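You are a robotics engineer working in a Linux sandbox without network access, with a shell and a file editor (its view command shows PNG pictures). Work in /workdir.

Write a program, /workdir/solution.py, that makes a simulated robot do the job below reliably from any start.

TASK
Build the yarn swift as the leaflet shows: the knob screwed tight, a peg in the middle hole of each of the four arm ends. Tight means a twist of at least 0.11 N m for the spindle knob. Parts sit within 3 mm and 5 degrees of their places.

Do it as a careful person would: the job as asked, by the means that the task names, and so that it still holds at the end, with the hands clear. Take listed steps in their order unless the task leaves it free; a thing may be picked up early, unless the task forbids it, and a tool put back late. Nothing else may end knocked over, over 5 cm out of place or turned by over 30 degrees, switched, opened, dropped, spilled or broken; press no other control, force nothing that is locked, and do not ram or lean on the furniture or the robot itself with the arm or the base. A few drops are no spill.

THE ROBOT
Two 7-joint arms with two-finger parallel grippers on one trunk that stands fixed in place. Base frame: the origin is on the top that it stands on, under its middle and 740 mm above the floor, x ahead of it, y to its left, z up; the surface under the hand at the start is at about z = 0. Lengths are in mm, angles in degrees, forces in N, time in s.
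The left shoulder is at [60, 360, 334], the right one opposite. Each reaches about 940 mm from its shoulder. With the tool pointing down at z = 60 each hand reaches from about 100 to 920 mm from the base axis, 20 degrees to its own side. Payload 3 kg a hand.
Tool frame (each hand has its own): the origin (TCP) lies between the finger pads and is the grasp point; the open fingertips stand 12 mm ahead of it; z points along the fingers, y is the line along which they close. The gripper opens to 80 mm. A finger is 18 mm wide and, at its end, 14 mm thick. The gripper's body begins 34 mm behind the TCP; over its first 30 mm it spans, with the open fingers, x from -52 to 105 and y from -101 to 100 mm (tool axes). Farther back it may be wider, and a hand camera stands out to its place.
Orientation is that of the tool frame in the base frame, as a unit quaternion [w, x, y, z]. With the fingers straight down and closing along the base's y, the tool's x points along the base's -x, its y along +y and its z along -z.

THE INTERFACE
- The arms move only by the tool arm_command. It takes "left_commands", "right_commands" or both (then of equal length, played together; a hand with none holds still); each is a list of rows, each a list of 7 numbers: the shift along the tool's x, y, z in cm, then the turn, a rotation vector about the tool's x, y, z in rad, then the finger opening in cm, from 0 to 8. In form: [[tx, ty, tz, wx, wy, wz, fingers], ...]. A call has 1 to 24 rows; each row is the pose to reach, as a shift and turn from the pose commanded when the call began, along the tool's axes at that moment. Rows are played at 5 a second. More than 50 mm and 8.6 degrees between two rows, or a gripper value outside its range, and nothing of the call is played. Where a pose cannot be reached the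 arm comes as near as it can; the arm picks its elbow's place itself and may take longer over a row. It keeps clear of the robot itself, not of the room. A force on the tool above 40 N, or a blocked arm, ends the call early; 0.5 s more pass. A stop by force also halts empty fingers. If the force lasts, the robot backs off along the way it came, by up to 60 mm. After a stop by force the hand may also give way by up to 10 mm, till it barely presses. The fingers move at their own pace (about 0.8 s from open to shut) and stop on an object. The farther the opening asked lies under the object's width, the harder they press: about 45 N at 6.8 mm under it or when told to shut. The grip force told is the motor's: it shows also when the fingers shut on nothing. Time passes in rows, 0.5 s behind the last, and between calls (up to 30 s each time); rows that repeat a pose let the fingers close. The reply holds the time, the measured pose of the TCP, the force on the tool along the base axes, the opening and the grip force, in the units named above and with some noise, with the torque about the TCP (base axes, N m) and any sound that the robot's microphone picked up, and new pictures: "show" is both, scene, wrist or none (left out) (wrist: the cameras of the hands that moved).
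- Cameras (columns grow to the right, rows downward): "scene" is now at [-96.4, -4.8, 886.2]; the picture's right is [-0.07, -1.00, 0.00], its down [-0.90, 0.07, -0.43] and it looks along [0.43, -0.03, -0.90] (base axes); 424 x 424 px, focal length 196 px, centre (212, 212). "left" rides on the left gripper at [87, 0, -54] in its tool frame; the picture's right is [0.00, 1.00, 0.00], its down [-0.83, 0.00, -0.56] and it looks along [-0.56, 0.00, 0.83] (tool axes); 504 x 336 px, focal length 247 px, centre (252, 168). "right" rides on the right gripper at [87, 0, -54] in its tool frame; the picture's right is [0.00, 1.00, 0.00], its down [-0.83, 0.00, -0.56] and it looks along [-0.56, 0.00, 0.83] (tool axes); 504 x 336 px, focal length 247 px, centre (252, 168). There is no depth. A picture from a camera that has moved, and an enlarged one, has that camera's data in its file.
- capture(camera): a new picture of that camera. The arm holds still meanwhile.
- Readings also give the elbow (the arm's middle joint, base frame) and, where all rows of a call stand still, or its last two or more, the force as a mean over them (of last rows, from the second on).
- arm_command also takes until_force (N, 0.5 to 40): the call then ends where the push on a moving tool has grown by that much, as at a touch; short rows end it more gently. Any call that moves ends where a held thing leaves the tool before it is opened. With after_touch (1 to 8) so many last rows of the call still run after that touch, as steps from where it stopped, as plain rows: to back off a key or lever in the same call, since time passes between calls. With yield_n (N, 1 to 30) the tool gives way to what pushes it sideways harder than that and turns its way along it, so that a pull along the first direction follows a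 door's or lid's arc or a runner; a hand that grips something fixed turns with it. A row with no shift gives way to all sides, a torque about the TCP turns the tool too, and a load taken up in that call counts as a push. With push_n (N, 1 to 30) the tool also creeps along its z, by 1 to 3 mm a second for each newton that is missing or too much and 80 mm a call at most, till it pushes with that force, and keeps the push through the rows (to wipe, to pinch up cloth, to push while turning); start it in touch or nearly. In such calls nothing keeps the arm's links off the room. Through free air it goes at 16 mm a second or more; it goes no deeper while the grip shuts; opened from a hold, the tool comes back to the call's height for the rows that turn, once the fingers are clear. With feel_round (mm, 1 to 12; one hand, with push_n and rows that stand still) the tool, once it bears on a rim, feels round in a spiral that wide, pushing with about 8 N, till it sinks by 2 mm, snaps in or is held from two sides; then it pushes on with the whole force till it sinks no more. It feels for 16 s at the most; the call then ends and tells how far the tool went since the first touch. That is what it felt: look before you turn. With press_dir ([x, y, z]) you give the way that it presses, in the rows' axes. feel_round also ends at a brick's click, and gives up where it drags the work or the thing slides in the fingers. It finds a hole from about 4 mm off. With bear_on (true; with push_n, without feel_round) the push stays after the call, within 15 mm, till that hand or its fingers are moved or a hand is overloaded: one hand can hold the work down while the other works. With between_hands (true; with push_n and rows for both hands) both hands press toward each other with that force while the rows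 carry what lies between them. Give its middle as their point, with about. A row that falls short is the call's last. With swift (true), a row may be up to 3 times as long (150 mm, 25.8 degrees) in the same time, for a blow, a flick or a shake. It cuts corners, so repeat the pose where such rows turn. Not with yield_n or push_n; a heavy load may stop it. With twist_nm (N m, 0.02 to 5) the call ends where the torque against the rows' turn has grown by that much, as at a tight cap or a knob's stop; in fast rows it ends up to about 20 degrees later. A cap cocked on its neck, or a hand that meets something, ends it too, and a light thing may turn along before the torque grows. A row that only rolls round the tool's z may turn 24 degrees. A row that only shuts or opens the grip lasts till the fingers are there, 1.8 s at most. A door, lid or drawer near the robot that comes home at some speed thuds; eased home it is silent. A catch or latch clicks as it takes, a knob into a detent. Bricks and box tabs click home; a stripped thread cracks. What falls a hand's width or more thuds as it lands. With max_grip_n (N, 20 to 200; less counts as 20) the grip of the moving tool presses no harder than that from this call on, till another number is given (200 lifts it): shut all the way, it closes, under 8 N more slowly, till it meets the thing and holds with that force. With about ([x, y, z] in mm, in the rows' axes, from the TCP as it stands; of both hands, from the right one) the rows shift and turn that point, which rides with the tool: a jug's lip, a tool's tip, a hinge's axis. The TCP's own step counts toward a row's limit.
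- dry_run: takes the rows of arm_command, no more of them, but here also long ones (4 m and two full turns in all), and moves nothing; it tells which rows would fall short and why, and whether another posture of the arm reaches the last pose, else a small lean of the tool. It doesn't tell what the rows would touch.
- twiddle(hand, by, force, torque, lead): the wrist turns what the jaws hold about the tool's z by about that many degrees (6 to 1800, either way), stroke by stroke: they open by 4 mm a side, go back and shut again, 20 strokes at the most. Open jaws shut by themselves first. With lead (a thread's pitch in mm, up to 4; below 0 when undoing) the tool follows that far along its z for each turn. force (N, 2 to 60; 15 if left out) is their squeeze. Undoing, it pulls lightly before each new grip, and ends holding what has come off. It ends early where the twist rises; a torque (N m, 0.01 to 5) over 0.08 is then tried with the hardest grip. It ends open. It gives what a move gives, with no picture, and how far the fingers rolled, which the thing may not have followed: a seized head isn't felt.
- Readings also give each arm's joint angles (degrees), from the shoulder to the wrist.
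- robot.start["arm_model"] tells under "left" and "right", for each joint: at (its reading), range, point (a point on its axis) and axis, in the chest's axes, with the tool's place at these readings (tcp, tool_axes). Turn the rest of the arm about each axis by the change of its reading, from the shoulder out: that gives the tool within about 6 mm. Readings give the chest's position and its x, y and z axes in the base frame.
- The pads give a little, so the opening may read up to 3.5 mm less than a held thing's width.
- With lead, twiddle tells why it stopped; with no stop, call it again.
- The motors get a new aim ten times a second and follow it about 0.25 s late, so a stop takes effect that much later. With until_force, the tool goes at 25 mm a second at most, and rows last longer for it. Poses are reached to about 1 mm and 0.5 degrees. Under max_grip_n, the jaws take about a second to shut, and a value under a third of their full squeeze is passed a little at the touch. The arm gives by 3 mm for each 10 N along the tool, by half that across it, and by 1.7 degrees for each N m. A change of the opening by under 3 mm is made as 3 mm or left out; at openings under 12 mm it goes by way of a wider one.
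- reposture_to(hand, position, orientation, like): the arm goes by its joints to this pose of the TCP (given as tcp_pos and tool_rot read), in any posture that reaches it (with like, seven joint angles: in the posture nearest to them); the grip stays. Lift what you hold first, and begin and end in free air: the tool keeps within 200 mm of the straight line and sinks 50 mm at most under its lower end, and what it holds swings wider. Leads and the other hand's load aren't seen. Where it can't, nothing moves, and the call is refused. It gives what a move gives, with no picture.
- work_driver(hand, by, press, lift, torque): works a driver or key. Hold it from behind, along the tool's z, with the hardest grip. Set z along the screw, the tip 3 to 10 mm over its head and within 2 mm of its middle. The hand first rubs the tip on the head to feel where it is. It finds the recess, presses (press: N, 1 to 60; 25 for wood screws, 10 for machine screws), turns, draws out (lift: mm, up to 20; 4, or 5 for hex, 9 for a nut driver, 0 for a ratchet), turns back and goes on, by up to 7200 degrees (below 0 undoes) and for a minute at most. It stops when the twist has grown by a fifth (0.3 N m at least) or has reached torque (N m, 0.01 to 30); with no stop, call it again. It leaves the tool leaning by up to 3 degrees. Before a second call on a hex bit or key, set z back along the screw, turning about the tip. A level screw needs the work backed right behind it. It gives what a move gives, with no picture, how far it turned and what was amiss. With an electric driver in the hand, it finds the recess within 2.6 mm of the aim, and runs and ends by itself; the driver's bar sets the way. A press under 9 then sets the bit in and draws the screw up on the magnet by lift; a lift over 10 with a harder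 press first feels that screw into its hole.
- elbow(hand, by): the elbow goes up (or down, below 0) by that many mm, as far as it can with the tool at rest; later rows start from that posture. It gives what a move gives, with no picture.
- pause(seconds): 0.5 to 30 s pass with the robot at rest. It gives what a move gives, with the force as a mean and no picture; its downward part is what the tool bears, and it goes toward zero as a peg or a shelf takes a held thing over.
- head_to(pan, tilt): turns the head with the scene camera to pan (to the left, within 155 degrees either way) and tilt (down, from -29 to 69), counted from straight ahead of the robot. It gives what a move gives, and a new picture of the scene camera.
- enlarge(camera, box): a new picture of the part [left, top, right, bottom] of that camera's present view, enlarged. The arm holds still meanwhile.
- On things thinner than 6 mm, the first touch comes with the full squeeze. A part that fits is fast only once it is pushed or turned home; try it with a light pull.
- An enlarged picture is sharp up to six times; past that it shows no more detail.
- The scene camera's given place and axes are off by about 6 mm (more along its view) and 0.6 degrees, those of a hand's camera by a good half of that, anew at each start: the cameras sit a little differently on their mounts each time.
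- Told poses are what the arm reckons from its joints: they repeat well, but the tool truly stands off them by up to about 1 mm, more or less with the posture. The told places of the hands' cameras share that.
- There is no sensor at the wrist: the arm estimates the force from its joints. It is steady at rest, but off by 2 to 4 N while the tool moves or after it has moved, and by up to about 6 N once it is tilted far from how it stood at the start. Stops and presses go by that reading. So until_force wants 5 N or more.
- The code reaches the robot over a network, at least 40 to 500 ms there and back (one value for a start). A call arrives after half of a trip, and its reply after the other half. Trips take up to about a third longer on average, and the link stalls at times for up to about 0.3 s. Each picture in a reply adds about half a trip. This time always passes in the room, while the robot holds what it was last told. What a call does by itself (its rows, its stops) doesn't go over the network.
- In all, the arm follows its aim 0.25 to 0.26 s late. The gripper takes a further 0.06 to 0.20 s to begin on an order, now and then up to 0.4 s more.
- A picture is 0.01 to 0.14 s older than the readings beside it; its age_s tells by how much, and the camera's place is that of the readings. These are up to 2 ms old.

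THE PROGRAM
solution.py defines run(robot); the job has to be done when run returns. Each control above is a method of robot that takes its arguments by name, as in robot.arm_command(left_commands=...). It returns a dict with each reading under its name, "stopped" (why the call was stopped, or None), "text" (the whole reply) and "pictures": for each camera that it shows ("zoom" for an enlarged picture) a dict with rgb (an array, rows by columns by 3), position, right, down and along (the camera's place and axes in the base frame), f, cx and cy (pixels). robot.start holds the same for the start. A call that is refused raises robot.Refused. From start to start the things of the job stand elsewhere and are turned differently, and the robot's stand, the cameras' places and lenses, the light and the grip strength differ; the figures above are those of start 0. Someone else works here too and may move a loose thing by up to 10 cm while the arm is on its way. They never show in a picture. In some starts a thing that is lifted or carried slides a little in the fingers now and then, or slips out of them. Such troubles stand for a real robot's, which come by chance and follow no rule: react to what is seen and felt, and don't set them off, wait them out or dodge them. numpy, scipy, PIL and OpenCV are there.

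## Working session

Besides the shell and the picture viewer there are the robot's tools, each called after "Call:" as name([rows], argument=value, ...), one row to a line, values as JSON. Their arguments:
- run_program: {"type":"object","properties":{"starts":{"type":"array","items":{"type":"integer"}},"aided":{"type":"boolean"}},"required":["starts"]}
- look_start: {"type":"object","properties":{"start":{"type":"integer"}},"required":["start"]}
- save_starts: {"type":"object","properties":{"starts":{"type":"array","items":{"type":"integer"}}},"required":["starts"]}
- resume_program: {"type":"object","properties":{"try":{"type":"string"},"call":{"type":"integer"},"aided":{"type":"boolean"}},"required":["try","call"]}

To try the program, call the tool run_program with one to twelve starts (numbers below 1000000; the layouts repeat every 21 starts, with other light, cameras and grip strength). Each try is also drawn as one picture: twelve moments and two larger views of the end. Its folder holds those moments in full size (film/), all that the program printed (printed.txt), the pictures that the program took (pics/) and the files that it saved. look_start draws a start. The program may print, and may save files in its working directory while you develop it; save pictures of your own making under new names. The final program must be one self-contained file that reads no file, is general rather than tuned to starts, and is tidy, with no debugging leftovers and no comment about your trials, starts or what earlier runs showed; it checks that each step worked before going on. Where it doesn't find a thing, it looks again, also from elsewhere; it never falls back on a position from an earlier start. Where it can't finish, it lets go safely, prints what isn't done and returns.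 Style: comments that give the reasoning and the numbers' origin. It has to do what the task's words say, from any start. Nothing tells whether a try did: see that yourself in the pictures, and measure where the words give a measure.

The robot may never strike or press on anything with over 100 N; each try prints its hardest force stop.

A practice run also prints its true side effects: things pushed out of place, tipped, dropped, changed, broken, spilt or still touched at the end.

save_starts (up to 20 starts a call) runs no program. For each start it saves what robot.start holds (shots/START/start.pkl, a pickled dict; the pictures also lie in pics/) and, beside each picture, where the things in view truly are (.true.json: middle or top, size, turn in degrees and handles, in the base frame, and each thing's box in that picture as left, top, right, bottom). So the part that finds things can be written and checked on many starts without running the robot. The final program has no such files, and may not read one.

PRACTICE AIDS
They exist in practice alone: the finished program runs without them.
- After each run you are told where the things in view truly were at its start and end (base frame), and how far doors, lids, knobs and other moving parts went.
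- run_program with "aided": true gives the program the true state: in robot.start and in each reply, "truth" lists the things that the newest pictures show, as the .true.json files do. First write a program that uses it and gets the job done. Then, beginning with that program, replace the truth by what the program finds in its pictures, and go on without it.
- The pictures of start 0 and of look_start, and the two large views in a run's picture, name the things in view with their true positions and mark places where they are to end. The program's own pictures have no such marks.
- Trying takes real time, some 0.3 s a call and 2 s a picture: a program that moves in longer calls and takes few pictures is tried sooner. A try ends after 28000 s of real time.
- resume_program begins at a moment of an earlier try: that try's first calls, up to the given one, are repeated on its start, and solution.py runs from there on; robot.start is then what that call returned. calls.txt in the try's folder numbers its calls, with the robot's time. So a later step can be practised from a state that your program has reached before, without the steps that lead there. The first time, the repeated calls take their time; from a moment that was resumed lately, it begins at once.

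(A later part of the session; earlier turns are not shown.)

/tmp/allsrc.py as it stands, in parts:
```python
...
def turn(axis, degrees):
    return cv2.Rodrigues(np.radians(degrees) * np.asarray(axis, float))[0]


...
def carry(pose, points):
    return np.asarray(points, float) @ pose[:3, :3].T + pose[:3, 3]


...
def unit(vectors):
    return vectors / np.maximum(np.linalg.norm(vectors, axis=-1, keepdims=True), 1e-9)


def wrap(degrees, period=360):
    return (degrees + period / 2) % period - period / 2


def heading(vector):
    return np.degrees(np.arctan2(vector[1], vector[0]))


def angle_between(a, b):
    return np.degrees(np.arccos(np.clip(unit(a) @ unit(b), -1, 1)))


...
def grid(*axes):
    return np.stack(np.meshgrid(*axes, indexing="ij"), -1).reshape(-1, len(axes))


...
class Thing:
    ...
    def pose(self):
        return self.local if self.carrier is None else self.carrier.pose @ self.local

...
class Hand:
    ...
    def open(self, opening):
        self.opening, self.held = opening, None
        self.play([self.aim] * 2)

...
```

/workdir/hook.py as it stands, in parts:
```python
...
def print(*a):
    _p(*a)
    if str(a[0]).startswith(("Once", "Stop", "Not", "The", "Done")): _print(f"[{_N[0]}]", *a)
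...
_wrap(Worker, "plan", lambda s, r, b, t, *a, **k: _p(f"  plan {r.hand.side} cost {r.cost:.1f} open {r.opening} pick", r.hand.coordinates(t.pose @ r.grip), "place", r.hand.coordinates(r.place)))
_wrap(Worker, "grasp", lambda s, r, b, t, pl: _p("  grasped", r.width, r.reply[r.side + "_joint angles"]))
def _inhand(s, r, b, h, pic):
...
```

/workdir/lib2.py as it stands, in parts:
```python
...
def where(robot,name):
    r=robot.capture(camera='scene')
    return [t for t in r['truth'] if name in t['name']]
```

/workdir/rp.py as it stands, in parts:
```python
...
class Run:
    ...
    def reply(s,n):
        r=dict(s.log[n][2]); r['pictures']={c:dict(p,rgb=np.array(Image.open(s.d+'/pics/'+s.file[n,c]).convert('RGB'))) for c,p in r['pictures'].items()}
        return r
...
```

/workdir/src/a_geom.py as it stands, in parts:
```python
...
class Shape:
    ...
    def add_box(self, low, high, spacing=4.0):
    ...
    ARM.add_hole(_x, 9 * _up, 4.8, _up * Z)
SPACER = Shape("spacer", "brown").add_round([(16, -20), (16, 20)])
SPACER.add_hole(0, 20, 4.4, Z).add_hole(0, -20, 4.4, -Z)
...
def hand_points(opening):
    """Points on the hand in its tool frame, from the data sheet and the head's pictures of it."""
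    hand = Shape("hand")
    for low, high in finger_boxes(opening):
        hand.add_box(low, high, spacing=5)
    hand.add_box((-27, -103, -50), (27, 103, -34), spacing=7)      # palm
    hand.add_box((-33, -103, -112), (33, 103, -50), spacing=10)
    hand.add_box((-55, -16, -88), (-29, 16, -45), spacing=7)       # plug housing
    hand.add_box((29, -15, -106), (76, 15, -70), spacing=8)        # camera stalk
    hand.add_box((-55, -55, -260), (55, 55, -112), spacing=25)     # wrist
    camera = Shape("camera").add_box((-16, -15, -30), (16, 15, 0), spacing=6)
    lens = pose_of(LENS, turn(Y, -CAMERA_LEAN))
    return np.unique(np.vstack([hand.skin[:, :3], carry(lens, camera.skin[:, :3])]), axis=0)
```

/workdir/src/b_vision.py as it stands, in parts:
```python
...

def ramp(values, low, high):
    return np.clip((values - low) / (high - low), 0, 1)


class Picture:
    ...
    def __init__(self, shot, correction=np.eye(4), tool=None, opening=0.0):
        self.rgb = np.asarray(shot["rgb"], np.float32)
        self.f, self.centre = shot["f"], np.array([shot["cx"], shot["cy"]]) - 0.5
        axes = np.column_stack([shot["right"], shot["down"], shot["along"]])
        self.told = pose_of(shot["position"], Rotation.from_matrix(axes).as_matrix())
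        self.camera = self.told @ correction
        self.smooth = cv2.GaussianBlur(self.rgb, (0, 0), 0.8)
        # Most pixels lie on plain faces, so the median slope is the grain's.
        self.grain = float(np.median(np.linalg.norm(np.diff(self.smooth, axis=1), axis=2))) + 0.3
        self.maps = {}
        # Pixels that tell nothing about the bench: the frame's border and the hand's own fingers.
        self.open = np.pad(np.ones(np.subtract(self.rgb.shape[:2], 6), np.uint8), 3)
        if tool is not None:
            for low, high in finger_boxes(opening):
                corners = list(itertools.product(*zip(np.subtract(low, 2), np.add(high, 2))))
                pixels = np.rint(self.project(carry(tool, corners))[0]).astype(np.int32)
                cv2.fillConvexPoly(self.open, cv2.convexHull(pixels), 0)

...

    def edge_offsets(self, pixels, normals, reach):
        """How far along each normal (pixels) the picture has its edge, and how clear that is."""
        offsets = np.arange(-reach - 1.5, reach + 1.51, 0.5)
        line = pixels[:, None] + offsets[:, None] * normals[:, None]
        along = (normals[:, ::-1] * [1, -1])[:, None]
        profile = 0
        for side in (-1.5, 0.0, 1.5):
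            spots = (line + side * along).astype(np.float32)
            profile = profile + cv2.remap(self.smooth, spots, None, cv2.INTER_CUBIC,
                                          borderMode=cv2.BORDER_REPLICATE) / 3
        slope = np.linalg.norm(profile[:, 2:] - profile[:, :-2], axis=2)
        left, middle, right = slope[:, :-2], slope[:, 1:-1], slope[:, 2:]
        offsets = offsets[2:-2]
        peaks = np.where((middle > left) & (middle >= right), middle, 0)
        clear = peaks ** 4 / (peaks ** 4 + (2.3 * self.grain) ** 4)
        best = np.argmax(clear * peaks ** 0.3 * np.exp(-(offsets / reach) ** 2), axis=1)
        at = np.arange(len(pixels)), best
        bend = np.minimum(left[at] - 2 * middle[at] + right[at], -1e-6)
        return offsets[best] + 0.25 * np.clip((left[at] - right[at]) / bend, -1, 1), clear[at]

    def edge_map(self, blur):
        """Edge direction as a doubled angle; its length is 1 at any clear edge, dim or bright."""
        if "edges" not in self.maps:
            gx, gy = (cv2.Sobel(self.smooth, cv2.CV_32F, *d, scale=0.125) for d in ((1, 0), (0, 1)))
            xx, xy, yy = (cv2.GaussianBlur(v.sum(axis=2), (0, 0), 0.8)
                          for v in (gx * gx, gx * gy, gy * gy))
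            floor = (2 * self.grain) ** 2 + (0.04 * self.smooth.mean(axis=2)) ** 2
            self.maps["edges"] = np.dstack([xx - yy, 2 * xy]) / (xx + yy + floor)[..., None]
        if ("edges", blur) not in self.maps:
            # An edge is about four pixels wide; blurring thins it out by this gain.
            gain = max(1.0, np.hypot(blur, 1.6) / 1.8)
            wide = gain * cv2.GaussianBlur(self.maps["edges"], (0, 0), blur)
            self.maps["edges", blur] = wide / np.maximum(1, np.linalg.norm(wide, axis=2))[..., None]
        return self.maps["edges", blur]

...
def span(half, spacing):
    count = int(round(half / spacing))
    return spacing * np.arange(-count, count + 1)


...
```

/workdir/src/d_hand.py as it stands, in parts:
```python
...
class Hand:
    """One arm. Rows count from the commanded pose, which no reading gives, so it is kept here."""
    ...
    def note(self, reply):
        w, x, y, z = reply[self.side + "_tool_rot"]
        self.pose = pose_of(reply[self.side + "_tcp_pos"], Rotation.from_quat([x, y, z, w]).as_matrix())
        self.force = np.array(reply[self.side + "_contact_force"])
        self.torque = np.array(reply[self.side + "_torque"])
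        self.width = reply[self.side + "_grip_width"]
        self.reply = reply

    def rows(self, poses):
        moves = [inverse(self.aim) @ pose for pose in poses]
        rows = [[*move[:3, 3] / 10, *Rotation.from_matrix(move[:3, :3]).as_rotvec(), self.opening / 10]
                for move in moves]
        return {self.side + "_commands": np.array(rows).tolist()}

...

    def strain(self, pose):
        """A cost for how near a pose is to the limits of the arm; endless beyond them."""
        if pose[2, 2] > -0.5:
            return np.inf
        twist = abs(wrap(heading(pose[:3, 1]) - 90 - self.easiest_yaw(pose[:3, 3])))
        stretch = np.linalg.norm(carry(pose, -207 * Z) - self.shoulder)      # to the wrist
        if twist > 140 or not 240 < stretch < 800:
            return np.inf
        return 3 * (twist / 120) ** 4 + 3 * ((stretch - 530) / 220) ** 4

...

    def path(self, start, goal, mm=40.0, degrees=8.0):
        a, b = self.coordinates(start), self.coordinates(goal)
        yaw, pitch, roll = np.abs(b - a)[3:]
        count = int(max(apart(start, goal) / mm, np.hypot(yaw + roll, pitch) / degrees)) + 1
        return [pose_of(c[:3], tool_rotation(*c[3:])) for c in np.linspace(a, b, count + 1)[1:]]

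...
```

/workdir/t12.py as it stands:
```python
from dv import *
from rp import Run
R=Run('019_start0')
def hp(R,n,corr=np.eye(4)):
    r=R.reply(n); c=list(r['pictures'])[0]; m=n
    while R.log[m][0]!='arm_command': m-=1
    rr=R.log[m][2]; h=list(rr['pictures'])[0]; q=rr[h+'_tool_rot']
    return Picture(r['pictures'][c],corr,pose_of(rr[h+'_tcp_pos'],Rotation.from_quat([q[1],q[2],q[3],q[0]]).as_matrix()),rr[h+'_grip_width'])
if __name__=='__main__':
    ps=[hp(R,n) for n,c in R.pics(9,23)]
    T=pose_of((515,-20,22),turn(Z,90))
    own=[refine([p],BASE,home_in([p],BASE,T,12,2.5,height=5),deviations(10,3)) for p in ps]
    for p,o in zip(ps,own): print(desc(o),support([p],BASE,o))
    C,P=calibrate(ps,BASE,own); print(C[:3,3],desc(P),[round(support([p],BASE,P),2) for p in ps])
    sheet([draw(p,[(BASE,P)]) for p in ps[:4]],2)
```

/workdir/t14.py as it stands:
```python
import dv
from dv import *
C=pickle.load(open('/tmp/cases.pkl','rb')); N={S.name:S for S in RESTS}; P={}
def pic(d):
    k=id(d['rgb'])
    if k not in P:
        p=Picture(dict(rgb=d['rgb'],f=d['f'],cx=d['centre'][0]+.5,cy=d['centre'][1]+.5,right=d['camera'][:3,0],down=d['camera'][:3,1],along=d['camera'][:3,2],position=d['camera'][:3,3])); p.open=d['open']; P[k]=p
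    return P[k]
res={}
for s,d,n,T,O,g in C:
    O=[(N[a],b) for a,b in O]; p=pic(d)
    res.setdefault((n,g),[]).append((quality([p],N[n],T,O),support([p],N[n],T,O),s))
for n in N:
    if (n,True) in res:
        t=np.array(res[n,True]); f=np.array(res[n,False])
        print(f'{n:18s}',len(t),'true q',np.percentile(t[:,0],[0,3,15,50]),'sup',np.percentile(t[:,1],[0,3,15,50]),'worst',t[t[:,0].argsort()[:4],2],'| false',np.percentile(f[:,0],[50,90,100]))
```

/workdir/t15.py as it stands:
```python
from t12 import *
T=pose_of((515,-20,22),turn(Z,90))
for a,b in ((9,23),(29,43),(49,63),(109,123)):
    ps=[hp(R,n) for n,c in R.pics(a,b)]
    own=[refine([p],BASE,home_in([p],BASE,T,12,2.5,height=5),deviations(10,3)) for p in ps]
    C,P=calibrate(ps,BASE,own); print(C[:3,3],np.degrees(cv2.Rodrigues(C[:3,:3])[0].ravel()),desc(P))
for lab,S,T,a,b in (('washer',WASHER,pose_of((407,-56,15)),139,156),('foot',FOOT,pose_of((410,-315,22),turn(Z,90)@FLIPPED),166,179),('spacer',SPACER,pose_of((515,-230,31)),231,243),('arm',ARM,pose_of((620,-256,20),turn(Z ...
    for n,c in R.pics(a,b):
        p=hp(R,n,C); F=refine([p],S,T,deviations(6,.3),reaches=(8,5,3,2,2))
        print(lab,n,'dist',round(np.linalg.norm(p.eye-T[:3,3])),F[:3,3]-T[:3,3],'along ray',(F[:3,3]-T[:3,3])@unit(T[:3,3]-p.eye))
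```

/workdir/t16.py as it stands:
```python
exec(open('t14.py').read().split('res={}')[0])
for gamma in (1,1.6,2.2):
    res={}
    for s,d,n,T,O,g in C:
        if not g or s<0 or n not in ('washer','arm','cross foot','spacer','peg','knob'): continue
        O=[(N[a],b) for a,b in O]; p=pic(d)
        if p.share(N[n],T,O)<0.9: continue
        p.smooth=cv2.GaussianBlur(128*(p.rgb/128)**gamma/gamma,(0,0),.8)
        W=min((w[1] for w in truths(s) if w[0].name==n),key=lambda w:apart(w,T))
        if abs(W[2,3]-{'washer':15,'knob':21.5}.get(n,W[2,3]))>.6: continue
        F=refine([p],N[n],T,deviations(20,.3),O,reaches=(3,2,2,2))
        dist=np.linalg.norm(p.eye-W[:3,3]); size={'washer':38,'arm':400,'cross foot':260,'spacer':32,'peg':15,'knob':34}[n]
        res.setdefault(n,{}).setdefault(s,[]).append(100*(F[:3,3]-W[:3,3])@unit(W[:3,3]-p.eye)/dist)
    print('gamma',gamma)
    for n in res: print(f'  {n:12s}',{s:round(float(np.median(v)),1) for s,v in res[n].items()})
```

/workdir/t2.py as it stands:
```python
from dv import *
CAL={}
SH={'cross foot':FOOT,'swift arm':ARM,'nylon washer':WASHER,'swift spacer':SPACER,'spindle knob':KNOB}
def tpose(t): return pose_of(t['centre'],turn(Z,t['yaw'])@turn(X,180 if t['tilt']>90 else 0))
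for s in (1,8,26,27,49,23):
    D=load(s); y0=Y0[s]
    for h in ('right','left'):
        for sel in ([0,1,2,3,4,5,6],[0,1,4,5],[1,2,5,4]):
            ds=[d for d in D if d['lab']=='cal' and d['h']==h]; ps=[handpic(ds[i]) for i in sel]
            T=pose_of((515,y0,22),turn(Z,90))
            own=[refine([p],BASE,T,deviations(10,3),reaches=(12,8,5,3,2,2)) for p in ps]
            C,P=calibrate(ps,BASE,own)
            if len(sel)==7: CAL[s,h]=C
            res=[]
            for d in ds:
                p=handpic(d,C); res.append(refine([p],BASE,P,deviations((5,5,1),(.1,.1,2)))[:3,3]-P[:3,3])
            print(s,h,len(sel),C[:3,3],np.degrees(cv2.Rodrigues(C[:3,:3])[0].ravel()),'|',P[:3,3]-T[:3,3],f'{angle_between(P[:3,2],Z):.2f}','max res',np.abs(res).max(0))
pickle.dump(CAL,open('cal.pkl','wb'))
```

```bash
cd /workdir && python3 - <<'E'
p='src/b_vision.py'; s=open(p).read()
a=s.index("    def edge_offsets"); b=s.index("    def edge_map")
s=s[:a]+'''    def edge_offsets(self, pixels, normals, reach):
        """How far along each normal (pixels) the picture has its edge, and how clear that is."""
        offsets = span(reach + 2.5, 0.5)
        line = pixels[:, None] + offsets[:, None] * normals[:, None]
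        along = (normals[:, ::-1] * [1, -1])[:, None]
        light = sum(cv2.remap(self.light, np.float32(line + side * along), None, cv2.INTER_CUBIC,
                              borderMode=cv2.BORDER_REPLICATE) for side in (-1.5, 0.0, 1.5)) / 3
        tone = np.maximum(light, 0) ** (1 / GAMMA)
        tone, light = (np.linalg.norm(v[:, 2:] - v[:, :-2], axis=2) for v in (tone, light))
        offsets, inner = offsets[1:-1], tone[:, 3:-3]
        peaks = np.where((inner > tone[:, 2:-4]) & (inner >= tone[:, 4:-2]), inner, 0)
        clear = peaks ** 4 / (peaks ** 4 + (2.3 * self.grain) ** 4)
        rows = np.arange(len(pixels))
        chosen = np.argmax(clear * peaks ** 0.3 * np.exp(-(offsets[3:-3] / reach) ** 2), axis=1)
        # The lens blurs light, not tone values: the true edge is where the light changes fastest.
        best = chosen + 1 + light[rows[:, None], chosen[:, None] + np.arange(1, 6)].argmax(axis=1)
        left, middle, right = (light[rows, best + side] for side in (-1, 0, 1))
        bend = np.minimum(left - 2 * middle + right, -1e-6)
        return offsets[best] + 0.25 * np.clip((left - right) / bend, -1, 1), clear[rows, chosen]

'''+s[b:]
s=s.replace('''        # Most pixels lie on plain faces''','''        self.light = cv2.GaussianBlur(self.rgb ** GAMMA, (0, 0), 0.8)
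        # Most pixels lie on plain faces''')
s=s.replace('''def ramp(values''','''GAMMA = 2.2      # a pixel's value to this power is the light that it got


def ramp(values''')
open(p,'w').write(s)
s=open('src/a_geom.py').read()
s=s.replace("[(16, -20), (16, 20)]","[(15.85, -20), (15.85, 20)]")
s=s.replace('''    hand.add_box((-27, -103, -50), (27, 103, -34), spacing=7)      # palm
    hand.add_box((-33, -103, -112), (33, 103, -50), spacing=10)
''','''    hand.add_box((-18, -103, -44), (18, 103, -34), spacing=6)      # palm
    hand.add_box((-27, -103, -56), (27, 103, -44), spacing=7)
    hand.add_box((-33, -103, -112), (33, 103, -56), spacing=10)
''')
open('src/a_geom.py','w').write(s)
E
sed -i 's/for gamma in (1,1.6,2.2)/for gamma in (1,)/' t16.py; python3 t16.py; python3 t14.py; python3 t15.py; python3 t2.py | grep ' 7 '
```

```text
gamma 1
  washer       {1: 0.2, 8: 0.8, 26: -0.3, 27: 0.5, 49: 0.5, 23: -0.0, 0: 0.3}
  peg          {1: 0.3, 8: 0.3, 26: 0.3, 27: 0.2, 49: 0.5, 23: 0.2, 0: 0.1}
  arm          {1: 0.1, 27: 0.3, 49: -0.2}
  cross foot   {1: -0.0, 8: 0.5, 26: 0.2, 27: 0.0, 49: -0.1, 23: -0.3}
  spacer       {1: 0.4, 8: 0.4, 26: 0.3, 27: 0.5, 49: 0.4, 23: 0.3, 0: 0.4}
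  knob         {8: 0.6, 26: 0.9, 27: 0.9, 49: 1.0, 23: 0.6, 0: -1.7}
foot with spindle  120 true q [0.7  0.78 0.83 0.88] sup [0.7  0.78 0.83 0.88] worst [ 0. 26.  0.  0.] | false [0.11 0.35 0.5 ]
cross foot         45 true q [0.79 0.8  0.9  0.93] sup [0.79 0.8  0.9  0.93] worst [27. 49.  1. 23.] | false [0.17 0.43 0.61]
arm                75 true q [0.72 0.77 0.81 0.92] sup [0.72 0.77 0.81 0.92] worst [26. 23. 26.  8.] | false [0.34 0.46 0.54]
spacer             86 true q [0.87 0.89 0.97 0.99] sup [0.87 0.89 0.97 0.99] worst [27. 23. 49. 26.] | false [0.03 0.26 0.43]
washer             121 true q [0.53 0.67 0.81 0.89] sup [0.53 0.71 0.81 0.89] worst [ 8.  8. -8.  8.] | false [0.01 0.19 0.42]
knob               36 true q [0.67 0.76 0.82 0.91] sup [0.67 0.76 0.82 0.91] worst [ 1. 23.  0. 49.] | false [0.02 0.34 0.53]
peg                118 true q [0.65 0.74 0.79 0.83] sup [0.65 0.74 0.79 0.83] worst [  0.   1.  49. -23.] | false [0.   0.36 0.63]
[-0.84 -1.91 -6.83] [-0.   -0.03  0.24] [515.23 -20.1   21.8 ] yaw 89.98 tilt 0.02
[-0.69 -2.45 -6.95] [-0.08 -0.03  0.17] [515.18 -20.22  21.73] yaw 90.11 tilt 0.14
[-0.81 -2.33 -7.01] [-0.1   0.01  0.22] [514.92 -19.98  21.78] yaw 90.04 tilt 0.03
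[-0.69 -1.89 -7.25] [-0.   -0.06  0.17] [515.22 -20.22  22.01] yaw 90.07 tilt 0.05
washer 142 dist 203 [ 0.01  0.14 -0.66] along ray 0.6103656569769513
washer 144 dist 205 [ 0.09 -0.3   1.33] along ray -1.3291769776537699
washer 148 dist 163 [ 0.18 -0.09  0.77] along ray -0.7854929035915748
washer 155 dist 122 [0.19 0.02 0.26] along ray -0.27165007319174467
foot 168 dist 271 [-0.11 -0.17 -0.24] along ray 0.12067679225584028
foot 170 dist 273 [-0.08 -2.24  3.71] along ray -3.6874592996356506
foot 173 dist 163 [ 0.12 -0.21  0.49] along ray -0.4169712090527885
foot 178 dist 121 [ 0.27 -0.18  0.49] along ray -0.4040901138883663
spacer 232 dist 206 [ 0.11 -0.67  0.61] along ray -0.8777456105678559
spacer 234 dist 206 [ 0.35 -0.37 -0.79] along ray 0.7910864306576442
spacer 239 dist 115 [-0.59 -0.64 -0.04] along ray -0.7897188921848902
spacer 242 dist 107 [-0.17 -0.42  0.06] along ray -0.41308586645994366
arm 411 dist 278 [-0.26 -0.16  0.48] along ray -0.5694561466620712
arm 413 dist 278 [-0.03 -0.53  0.53] along ray -0.5314809664058961
arm 416 dist 156 [ 0.25 -0.34  0.01] along ray -0.03441368796304235
arm 421 dist 112 [ 0.31 -0.34  0.11] along ray -0.1511328604910215
1 right 7 [1.93 0.43 5.73] [ 0.07 -0.11  0.11] | [-0.18 -0.26  0.51] 0.08 max res [0.16 0.31 0.21]
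1 left 7 [-0.92  0.18 -5.06] [-0.05 -0.15  0.23] | [ 0.18  0.05 -0.08] 0.18 max res [0.39 0.21 0.37]
8 right 7 [ 3.05 -2.11 -0.89] [-0.22  0.04 -0.28] | [ 0.22  0.38 -0.5 ] 0.16 max res [0.24 0.39 0.35]
8 left 7 [ 2.14  3.34 -3.02] [-0.04 -0.1  -0.01] | [ 0.22  0.59 -0.02] 0.08 max res [0.29 0.24 0.61]
26 right 7 [ 0.08 -3.48 -1.57] [-0.37  0.03  0.25] | [-0.71 -0.46 -0.03] 0.08 max res [0.42 0.56 0.39]
26 left 7 [ 0.04  1.68 -0.32] [-0.14  0.14  0.  ] | [-0.15  0.39 -0.59] 0.09 max res [0.49 0.31 0.26]
27 right 7 [ 2.51 -1.85 -4.06] [-0.17 -0.07  0.26] | [-0.07 -0.12  0.42] 0.08 max res [0.14 0.14 0.37]
27 left 7 [ 1.7  -0.66 -2.52] [-0.07  0.03 -0.04] | [-0.14 -0.03  0.42] 0.21 max res [0.64 0.15 0.44]
49 right 7 [-3.33 -1.51  7.06] [ 0.08 -0.28  0.25] | [-0.07  0.8   0.5 ] 0.05 max res [0.1  0.19 0.59]
49 left 7 [-0.07 -0.39  0.1 ] [0.04 0.07 0.13] | [-0.22  0.53 -0.49] 0.01 max res [0.12 0.58 0.41]
23 right 7 [-0.69 -1.45  4.32] [ 0.01  0.3  -0.05] | [ 0.55 -0.41  1.07] 0.15 max res [0.17 0.49 0.28]
23 left 7 [1.24 2.85 4.04] [-0.19  0.52  0.35] | [ 0.7  -0.09  0.49] 0.23 max res [0.22 0.55 0.66]
```

```bash
cd /workdir && python3 - <<'E'
p='src/d_hand.py'; s=open(p).read()
a=s.index("    def strain"); b=s.index("    def path")
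s=s[:a]+'''    def wrist(self, pose):
        """Where the wrist's joint is and which way the forearm points, with the elbow up. By the
        arm model, that joint is 207 mm behind the TCP and 88 mm off its axis, the upper arm and
        the forearm are 326 and 393 mm long, and the forearm's axis is 12 degrees off its line."""
        axis, behind = pose[:3, 2], carry(pose, -207 * Z)
        forearm = unit(behind - self.shoulder - 320 * Z)
        for _ in range(3):
            wrist = behind - 88 * unit(forearm - axis * (forearm @ axis))
            reach = wrist - self.shoulder
            length = np.linalg.norm(reach)
            bend = np.degrees(np.arccos(np.clip((length ** 2 + 393 ** 2 - 326 ** 2) / (786 * length), -1, 1)))
            forearm = turn(unit(np.cross(Z, reach)), bend + 12) @ unit(reach)
        return wrist, forearm

    def strain(self, pose):
        """A cost for how near a pose is to the limits of the arm; endless beyond them."""
        if pose[2, 2] > -0.5:
            return np.inf
        wrist, forearm = self.wrist(pose)
        hinge = np.cross(forearm, pose[:3, 2])
        roll = angle_between(hinge, np.cross(Z, wrist - self.shoulder))      # joints 5, 6 and 7
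        bend = angle_between(forearm, pose[:3, 2])
        twist = abs(wrap(heading(hinge @ pose[:3, :3]) - 90 + 45 * self.outward))
        stretch = np.linalg.norm(wrist - self.shoulder)
        if twist > 150 or roll > 130 or bend < 10 or not 190 < stretch < 712:
            return np.inf
        return (3 * (twist / 125) ** 4 + (roll / 50) ** 2 + 3 * (max(0, 60 - bend) / 35) ** 4
                + 3 * ((stretch - 460) / 220) ** 4)

    def forearm(self, pose):
        """Points on the wrist and the forearm, some 70 mm thick each way."""
        wrist, forearm = self.wrist(pose)
        ball = 70 * unit(grid(*[(-1, -0.4, 0.4, 1)] * 3))
        return np.vstack([wrist - back * forearm + ball for back in (0, 60, 120)])

    def raise_elbow(self):
        """The elbow wanders off sideways over many moves, and the wrist then works near its limits."""
        side = unit(np.cross(Z, self.wrist(self.pose)[0] - self.shoulder))
        if abs(side @ (self.reply[self.side + "_elbow"] - self.shoulder)) > 110:
            self.note(self.robot.elbow(hand=self.side, by=200))

'''+s[b:]
open(p,'w').write(s)
E
cat > t17.py <<'E'
from t12 import *
class Rb: start=R.reply(0)
for side in ('right','left'):
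  h=Hand(Rb,side); last=None
  for n,l in enumerate(R.log[:400]):
    if l[0]!='arm_command' or side+'_commands' not in l[1] or not l[2]['pictures']: continue
    if side=='right' and (23<n<138 or n%2): continue
    h.note(l[2]); pose=h.pose; w,f=h.wrist(pose); hinge=np.cross(f,pose[:3,2])
    sd=unit(np.cross(Z,w-h.shoulder))
    print(side,n,np.round(l[2][side+'_joint angles']),'roll',round(angle_between(hinge,np.cross(Z,w-h.shoulder))),'bend',round(angle_between(f,pose[:3,2])),'tw',round(wrap(heading(hinge@pose[:3,:3])-90)),'elb',round(sd@(l[2][side+'_elbow']-h.shoulder)),round(h.strain(pose),1))
E
python3 t17.py
```

```text
right 10 [20. 37. 12. 91. 10. 82. 28.] roll 16 bend 83 tw -24 elb -28 1.1
right 12 [ 28.   8.  12. 133.  -2.  39.  42.] roll 1 bend 39 tw -41 elb -10 1.0
right 14 [ 15.  10.  16. 130.  -4.  41. -55.] roll 0 bend 41 tw 59 elb -16 0.3
right 16 [ 35.  30.  15.  90. -29.  90. -32.] roll 22 bend 87 tw 36 elb -27 0.9
right 18 [ 25.  12.  14. 136. -82.  24. -67.] roll 84 bend 21 tw 63 elb -16 7.5
right 20 [   6.   26.   30.  110.  -17.   49. -136.] roll 0 bend 47 tw 147 elb -58 1.4
right 22 [ 32.  25.  11. 110. -23.  61. -34.] roll 18 bend 60 tw 37 elb -21 0.2
right 142 [ 31.   7.   8. 146.  -2.  27. -80.] roll 0 bend 27 tw 82 elb -5 2.4
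right 144 [ 50.  17.   6. 132. -40.  55. -34.] roll 38 bend 54 tw 35 elb -9 0.6
right 148 [ 46.  21.   3. 134. -45.  46. -35.] roll 43 bend 45 tw 35 elb -5 0.9
right 160 [ 47.  21.   2. 134. -44.  45. -34.] roll 44 bend 45 tw 35 elb -3 0.9
right 168 [ 19. -27. -16. 167. -13.  44. -15.] roll 3 bend 44 tw 23 elb -40 2.6
right 170 [ 25.   6. -11. 132.  -8.  76. -12.] roll 9 bend 76 tw 11 elb 6 0.0
right 178 [ 35.  21.  -6. 144. -44.  44. -20.] roll 47 bend 45 tw 19 elb 11 1.0
right 182 [ 36.   4.   1. 146. -89.  21. -59.] roll 94 bend 21 tw 54 elb 0 8.4
right 230 [ 27.  14.   6. 128.  -2.  38. -55.] roll 0 bend 38 tw 57 elb -8 0.5
right 232 [ 14.   6.  -0. 144.   0.  30. -77.] roll 0 bend 31 tw 77 elb 1 1.6
right 234 [ 33.  17.  -4. 127. -34.  59. -37.] roll 35 bend 59 tw 36 elb 5 0.5
right 242 [ -13.   24.   25.  140.  136.   25. -172.] roll 134 bend 32 tw 163 elb -58 inf
right 256 [ 125.   41.  -88.  148.   60.   49. -100.] roll 1 bend 28 tw 59 elb 216 2.5
right 258 [119.  56. -75. 127.  31.  67. -70.] roll 25 bend 65 tw 27 elb 238 0.2
right 268 [  68.   34.  -47.  136.   80.   72. -162.] roll 63 bend 52 tw 156 elb 124 3.5
right 286 [  74.   21.  -52.  145.   85.   61. -152.] roll 76 bend 46 tw 150 elb 87 4.0
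right 298 [  89.   27.  -48.  124.  125.   18. -112.] roll 179 bend 13 tw -179 elb 88 inf
right 348 [ 81.  38. -59. 149.   7.   8. -98.] roll 75 bend 30 tw 40 elb 194 3.8
right 356 [106.  47. -63. 115.  13.  52. -80.] roll 36 bend 59 tw 48 elb 177 0.6
left 126 [21. 44. 14. 79.  8. 86. 32.] roll 17 bend 88 tw 27 elb 30 2.0
left 128 [ 30.  10.  14. 128.  -4.  42.  48.] roll 0 bend 42 tw 45 elb 14 1.0
left 130 [ 15.  12.  20. 126.  -5.  43. -52.] roll 0 bend 43 tw -56 elb 21 0.2
left 132 [ 37.  34.  17.  82. -29.  94. -31.] roll 21 bend 92 tw -35 elb 30 1.4
left 134 [ 26.  14.  18. 133. -77.  28. -69.] roll 75 bend 24 tw -68 elb 23 5.6
left 136 [   7.   28.   33.  106.  -19.   51. -132.] roll 1 bend 49 tw -144 elb 66 1.3
left 138 [ 31.  28.  15. 104. -23.  65. -32.] roll 16 bend 64 tw -36 elb 30 0.2
```

```bash
cd /workdir && ls && wc -l src/*.py && cat build.sh && cat src/a_geom.py
```

```text
build.sh
cal.pkl
dv.py
hook.py
lib0.py
lib1.py
lib2.py
mont.py
mosaic.py
pics
rp.py
runs
shots
solution.py
src
start0
t1.py
t10.py
t11.py
t12.py
t13.py
t14.py
t15.py
t16.py
t17.py
t2.py
t3.py
t4.py
t5.py
t6.py
t7.py
t8.py
t9.py
t_gather.py
t_slip.py
  297 src/a_geom.py
  424 src/b_vision.py
  249 src/c_bench.py
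  166 src/d_hand.py
  101 src/e_plan.py
  238 src/f_work.py
  275 src/g_job.py
 1750 total
#!/bin/bash
cd /workdir
if [ "$1" = final ]; then cat src/*.py > solution.py; else cat src/*.py hook.py > solution.py; fi
python3 -c "import ast;ast.parse(open('solution.py').read())" && wc -l solution.py
"""Build the yarn swift that the leaflet shows.

The leaflet's order: foot with spindle, cross foot, spacer, washer, arm (notch up), arm (notch
down), washer, knob, four pegs in the middle holes; the arms stand at 45 degrees to the feet.

Every part has a small solid model. Its outline is fitted to the pictures: first to the head's
view of the bench, then from close by before a grip, and once more in the fingers before it is
put on. Grips and paths are chosen against a height map of what is on the bench.
Lengths are in mm, angles in degrees, poses are 4 x 4 matrices in the base frame.
"""
import collections
import contextlib
import functools
import itertools

import cv2
import numpy as np
from scipy import ndimage
from scipy.spatial.transform import Rotation

X, Y, Z = np.eye(3)


class Trouble(Exception):
    """A step failed in a way that a fresh look and another attempt may mend."""


# ---------------------------------------------------------------------------------------------
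# Poses
# ---------------------------------------------------------------------------------------------

def turn(axis, degrees):
    return cv2.Rodrigues(np.radians(degrees) * np.asarray(axis, float))[0]


def pose_of(position=(0, 0, 0), rotation=np.eye(3)):
    pose = np.eye(4)
    pose[:3, :3], pose[:3, 3] = rotation, position
    return pose


def inverse(pose):
    return pose_of(-pose[:3, :3].T @ pose[:3, 3], pose[:3, :3].T)


def carry(pose, points):
    return np.asarray(points, float) @ pose[:3, :3].T + pose[:3, 3]


def shifted(pose, shift):
    return pose_of(pose[:3, 3] + shift, pose[:3, :3])


def swung(pose, point, degrees):
    """The pose turned about the vertical through a point."""
    spin = turn(Z, degrees)
    return pose_of(point + spin @ (pose[:3, 3] - point), spin @ pose[:3, :3])


def unit(vectors):
    return vectors / np.maximum(np.linalg.norm(vectors, axis=-1, keepdims=True), 1e-9)


def wrap(degrees, period=360):
    return (degrees + period / 2) % period - period / 2


def heading(vector):
    return np.degrees(np.arctan2(vector[1], vector[0]))


def angle_between(a, b):
    return np.degrees(np.arccos(np.clip(unit(a) @ unit(b), -1, 1)))


def rotation_onto(a, b):
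    """The least rotation that lays direction a along direction b."""
    return turn(unit(np.cross(a, b)), angle_between(a, b))


def apart(a, b):
    """Distance between two poses."""
    return np.linalg.norm(a[:3, 3] - b[:3, 3])


def tool_rotation(yaw, pitch=0.0, roll=0.0):
    """Fingers down. At yaw 0 they close along y and the camera is on the robot's side; pitch
    leans the hand away from the camera's side, and at 34 the camera looks straight down."""
    return turn(Z, yaw) @ np.diag([-1.0, 1.0, -1.0]) @ turn(Y, pitch) @ turn(X, roll)


def tool_angles(pose):
    """Yaw, pitch and roll of a tool pose, as tool_rotation takes them."""
    upright = pose[:3, :3] @ np.diag([-1.0, 1.0, -1.0])
    yaw, pitch, roll = Rotation.from_matrix(upright).as_euler("ZYX", degrees=True)
    return np.array([yaw, pitch, -roll])


def steps(low, high, spacing):
    """Middles of equal steps, at most spacing long, from low to high."""
    count = max(1, int(np.ceil(abs(high - low) / spacing)))
    return low + (high - low) * (np.arange(count) + 0.5) / count


# ---------------------------------------------------------------------------------------------
# Solid models
# ---------------------------------------------------------------------------------------------

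class Shape:
    """A rigid thing: convex solids (what it hides), edge samples (its outline in a picture) and
    skin samples (its colour in a picture and the room that it takes)."""

    def __init__(self, name, colour=None):
        self.name, self.colour = name, colour
        self.solids = []                   # rows of outward normal and offset
        self.edges = np.zeros((0, 15))     # point, tangent, both faces' normals, sharp, trust, length
        self.skin = np.zeros((0, 6))       # point, normal

    def add_edges(self, points, tangents, near, far, length, sharp=True):
        columns = [np.broadcast_to(v, points.shape) for v in (points, tangents, near, far)]
        rows = np.hstack(columns + [np.tile([float(sharp), 1.0, length], (len(points), 1))])
        self.edges = np.vstack([self.edges, rows])

    def add_line(self, a, b, near, far, sharp=True):
        length = np.linalg.norm(b - a)
        along = steps(0, length, np.clip(length / 12, 2.0, 6.0))
        self.add_edges(a + np.outer(along, unit(b - a)), unit(b - a), near, far,
                       length / len(along), sharp)

    def add_skin(self, points, normals):
        rows = np.hstack([points, np.broadcast_to(normals, points.shape)])
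        self.skin = np.vstack([self.skin, rows])

    def add_box(self, low, high, spacing=4.0):
        low, high = np.array(low, float), np.array(high, float)
        self.solids.append(np.column_stack([np.vstack([np.eye(3), -np.eye(3)]), [*high, *-low]]))
        ticks = [np.linspace(a, b, int(np.ceil((b - a) / spacing)) + 1) for a, b in zip(low, high)]
        for axis, (sign, end) in itertools.product(range(3), ((-1, low), (1, high))):
            face = ticks[:axis] + [end[axis:axis + 1]] + ticks[axis + 1:]
            self.add_skin(np.stack(np.meshgrid(*face), -1).reshape(-1, 3), sign * np.eye(3)[axis])
        return self

    def add_prism(self, profile, width):
        """The edges of a profile (x, z; counter-clockwise) that is drawn out along y."""
        corners = np.array([(x, 0, z) for x, z in profile], float)
        following = np.roll(corners, -1, axis=0)
        normals = unit(np.cross(following - corners, Y)) * -1
        side = Y * width / 2
        for i, (a, b) in enumerate(zip(corners, following)):
            self.add_line(a - side, a + side, normals[i - 1], normals[i])
            for sign in (-1, 1):
                self.add_line(a + sign * side, b + sign * side, normals[i], sign * Y)
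        return self

    def add_hole(self, x, z, radius, normal):
        out = circle(16)
        self.add_edges([x, 0, z] + radius * out, np.cross(Z, out), normal, normal, radius / 2)
        return self

    def add_round(self, profile, sides=40):
        """A profile (radius, z; from the bottom up) turned about z, with so many sides."""
        corners, flats = circle(sides), circle(sides, 0.5)
        inset = np.cos(np.pi / sides)
        rings = [(0.0, profile[0][1])] + list(profile) + [(0.0, profile[-1][1])]
        below = None
        for (r0, z0), (r1, z1) in zip(rings, rings[1:]):
            normals = unit(flats * (z1 - z0) + Z * (r0 - r1))
            if below is not None:
                for part in steps(0, 1, sides / 40):
                    rim = r0 * (corners + part * (np.roll(corners, -1, axis=0) - corners)) + Z * z0
                    keep = slice(None, None, 2 if r0 < 6 else 1)
                    self.add_edges(rim[keep], np.cross(Z, flats)[keep], below[keep], normals[keep],
                                   2 * np.pi * r0 * keep.step / 40)
            below = normals
            for part in steps(0, 1, 4 / np.hypot(r1 - r0, z1 - z0)):
                radius = r0 + part * (r1 - r0)
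                out = circle(int(1.6 * radius) + 3)
                self.add_skin(radius * out + Z * (z0 + part * (z1 - z0)),
                              unit(out * (z1 - z0) + Z * (r0 - r1)))
            if z1 > z0:
                offsets = normals[:, 2] * z0 + np.hypot(*normals[0, :2]) * r0 * inset
                self.solids.append(np.vstack([np.column_stack([normals, offsets])[::sides // 20 or 1],
                                              [[0, 0, 1, z1], [0, 0, -1, -z0]]]))
                for i, corner in enumerate(corners):
                    self.add_line(r0 * corner + Z * z0, r1 * corner + Z * z1,
                                  normals[i - 1], normals[i], sharp=False)
        return self

    def depth_inside(self, points):
        """How deep points (in this shape's frame) lie in it; negative outside."""
        return np.max([np.min(planes[:, 3] - points @ planes[:, :3].T, axis=1)
                       for planes in self.solids], axis=0)

    def hides(self, points, eye, margin):
        """Which points (in this shape's frame) lie behind it, if it is grown by margin."""
        hidden = np.zeros(len(points), bool)
        for planes in self.solids:
            outside = points @ planes[:, :3].T - planes[:, 3] - margin
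            rate = (eye - points) @ planes[:, :3].T
            crossing = -outside / np.where(np.abs(rate) < 1e-9, 1e-9, rate)
            enters = np.where(rate < -1e-9, crossing, 0).max(axis=1)
            leaves = np.where(rate < -1e-9, 1, crossing).min(axis=1)
            hidden |= np.maximum(enters, 0) < np.minimum(leaves, 1)
        return hidden


def circle(count, phase=0.0):
    angles = 2 * np.pi * (np.arange(count) + phase) / count
    return np.column_stack([np.cos(angles), np.sin(angles), np.zeros(count)])


def notched_bar(name, colour, length, width, height, notch):
    """A bar along x with its half-lap notch on top; the origin is its middle."""
    l, w, h, n = length / 2, width / 2, height / 2, notch / 2
    bar = Shape(name, colour)
    bar.add_box((-l, -w, -h), (-n, w, h)).add_box((n, -w, -h), (l, w, h))
    bar.add_box((-n - 1, -w, -h), (n + 1, w, 0))
    bar.add_prism([(-l, -h), (l, -h), (l, h), (n, h), (n, 0), (-n, 0), (-n, h), (-l, h)], width)
    # The notch's corners are rounded off, so that they show up to a millimetre off.
    bar.edges[np.abs(np.abs(bar.edges[:, 0]) - n) < 0.01, 13] = 0.15
    # The long edges say nothing about where along its length the bar lies.
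    bar.edges[(np.abs(bar.edges[:, 3]) > 0.99) & (np.abs(bar.edges[:, 1]) > w - 0.01), 14] *= 0.3
    return bar


def block(name, colour, length, width, height, spacing):
    l, w, h = length / 2, width / 2, height / 2
    box = Shape(name, colour).add_box((-l, -w, -h), (l, w, h), spacing)
    return box.add_prism([(-l, -h), (l, -h), (l, h), (-l, h)], width)


# The kit's sizes, measured in close pictures and between the fingers.
BASE = notched_bar("foot with spindle", "brown", 260, 34, 22, 35)
BASE.add_round([(4, 0), (4, 99), (3, 100)])
FOOT = notched_bar("cross foot", "brown", 260, 34, 22, 35)
FOOT.add_hole(0, 0, 4.5, Z).add_hole(0, -11, 4.5, -Z)
ARM = notched_bar("arm", "wood", 400, 28, 18, 29)
ARM.add_hole(0, 0, 4.5, Z).add_hole(0, -9, 4.5, -Z)
for _x, _up in itertools.product((-185, -155, -125, 125, 155, 185), (-1, 1)):
    ARM.add_hole(_x, 9 * _up, 4.8, _up * Z)
SPACER = Shape("spacer", "brown").add_round([(15.85, -20), (15.85, 20)])
SPACER.add_hole(0, 20, 4.4, Z).add_hole(0, -20, 4.4, -Z)
WASHER = Shape("washer", "white").add_round([(19, -4), (19, 4)])
WASHER.add_hole(0, 4, 4.4, Z).add_hole(0, -4, 4.4, -Z)
KNOB = Shape("knob", "black").add_round([(17, -1), (17, 10.5)], sides=10)
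KNOB.add_round([(9.5, -10.5), (9.5, -1)]).add_hole(0, -10.5, 4, -Z)
PEG = Shape("peg", "teal").add_round([(4.3, -50.5), (4.3, -34.5), (7.5, -34.5), (7.5, 38),
                                      (9.5, 42), (9.5, 46), (5, 50.5)])
BOARD = block("board", "plain", 880, 300, 11, spacing=20)
RACK = block("peg rack", "wood", 226, 30, 20, spacing=4)
LEAFLET = block("leaflet", "plain", 420, 3, 304, spacing=6)      # the panel of its stand
BOARD_TOP = 11.0

# How a thing can lie: its rotation, the height of its middle over the ground, and after how much
# of a turn about the vertical it looks the same (0: always). The usual way comes first.
UPRIGHT, FLIPPED, SIDEWAYS = np.eye(3), turn(X, 180), turn(X, 90)
RESTS = {
    BOARD: [(UPRIGHT, 5.5, 180)],
    RACK: [(UPRIGHT, 10, 180)],
    LEAFLET: [(turn(X, 29.5), 133, 360)],
    BASE: [(UPRIGHT, 11, 180)],
    FOOT: [(FLIPPED, 11, 180), (UPRIGHT, 11, 180), (SIDEWAYS, 17, 360)],
    ARM: [(UPRIGHT, 9, 180), (FLIPPED, 9, 180), (SIDEWAYS, 14, 360)],
    SPACER: [(UPRIGHT, 20, 0), (SIDEWAYS, 16, 180)],
    WASHER: [(UPRIGHT, 4, 0)],
    KNOB: [(UPRIGHT, 10.5, 36), (FLIPPED, 10.5, 36), (SIDEWAYS, 16.2, 360)],
    PEG: [(UPRIGHT, 54.5, 0), (SIDEWAYS, 8.5, 360)],      # upright, it stands in the rack
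}


LENS, CAMERA_LEAN = np.array([87.0, 0.0, -54.0]), 34.0      # the hand camera, in the tool frame


def finger_boxes(opening):
    """Corners of the boxes that hold the two fingers, in the tool frame."""
    for sign in (-1, 1):
        for x, near, far, back, front in ((9, 0, 14, -6, 12), (10, 4, 21, -20, -6),
                                          (11, 8, 28, -34, -20)):
            low, high = sorted((sign * (opening / 2 + near), sign * (opening / 2 + far)))
            yield (-x, low, back), (x, high, front)


@functools.cache
def hand_points(opening):
    """Points on the hand in its tool frame, from the data sheet and the head's pictures of it."""
    hand = Shape("hand")
    for low, high in finger_boxes(opening):
        hand.add_box(low, high, spacing=5)
    hand.add_box((-18, -103, -44), (18, 103, -34), spacing=6)      # palm
    hand.add_box((-27, -103, -56), (27, 103, -44), spacing=7)
    hand.add_box((-33, -103, -112), (33, 103, -56), spacing=10)
    hand.add_box((-55, -16, -88), (-29, 16, -45), spacing=7)       # plug housing
    hand.add_box((29, -15, -106), (76, 15, -70), spacing=8)        # camera stalk
    hand.add_box((-55, -55, -260), (55, 55, -112), spacing=25)     # wrist
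    camera = Shape("camera").add_box((-16, -15, -30), (16, 15, 0), spacing=6)
    lens = pose_of(LENS, turn(Y, -CAMERA_LEAN))
    return np.unique(np.vstack([hand.skin[:, :3], carry(lens, camera.skin[:, :3])]), axis=0)
```

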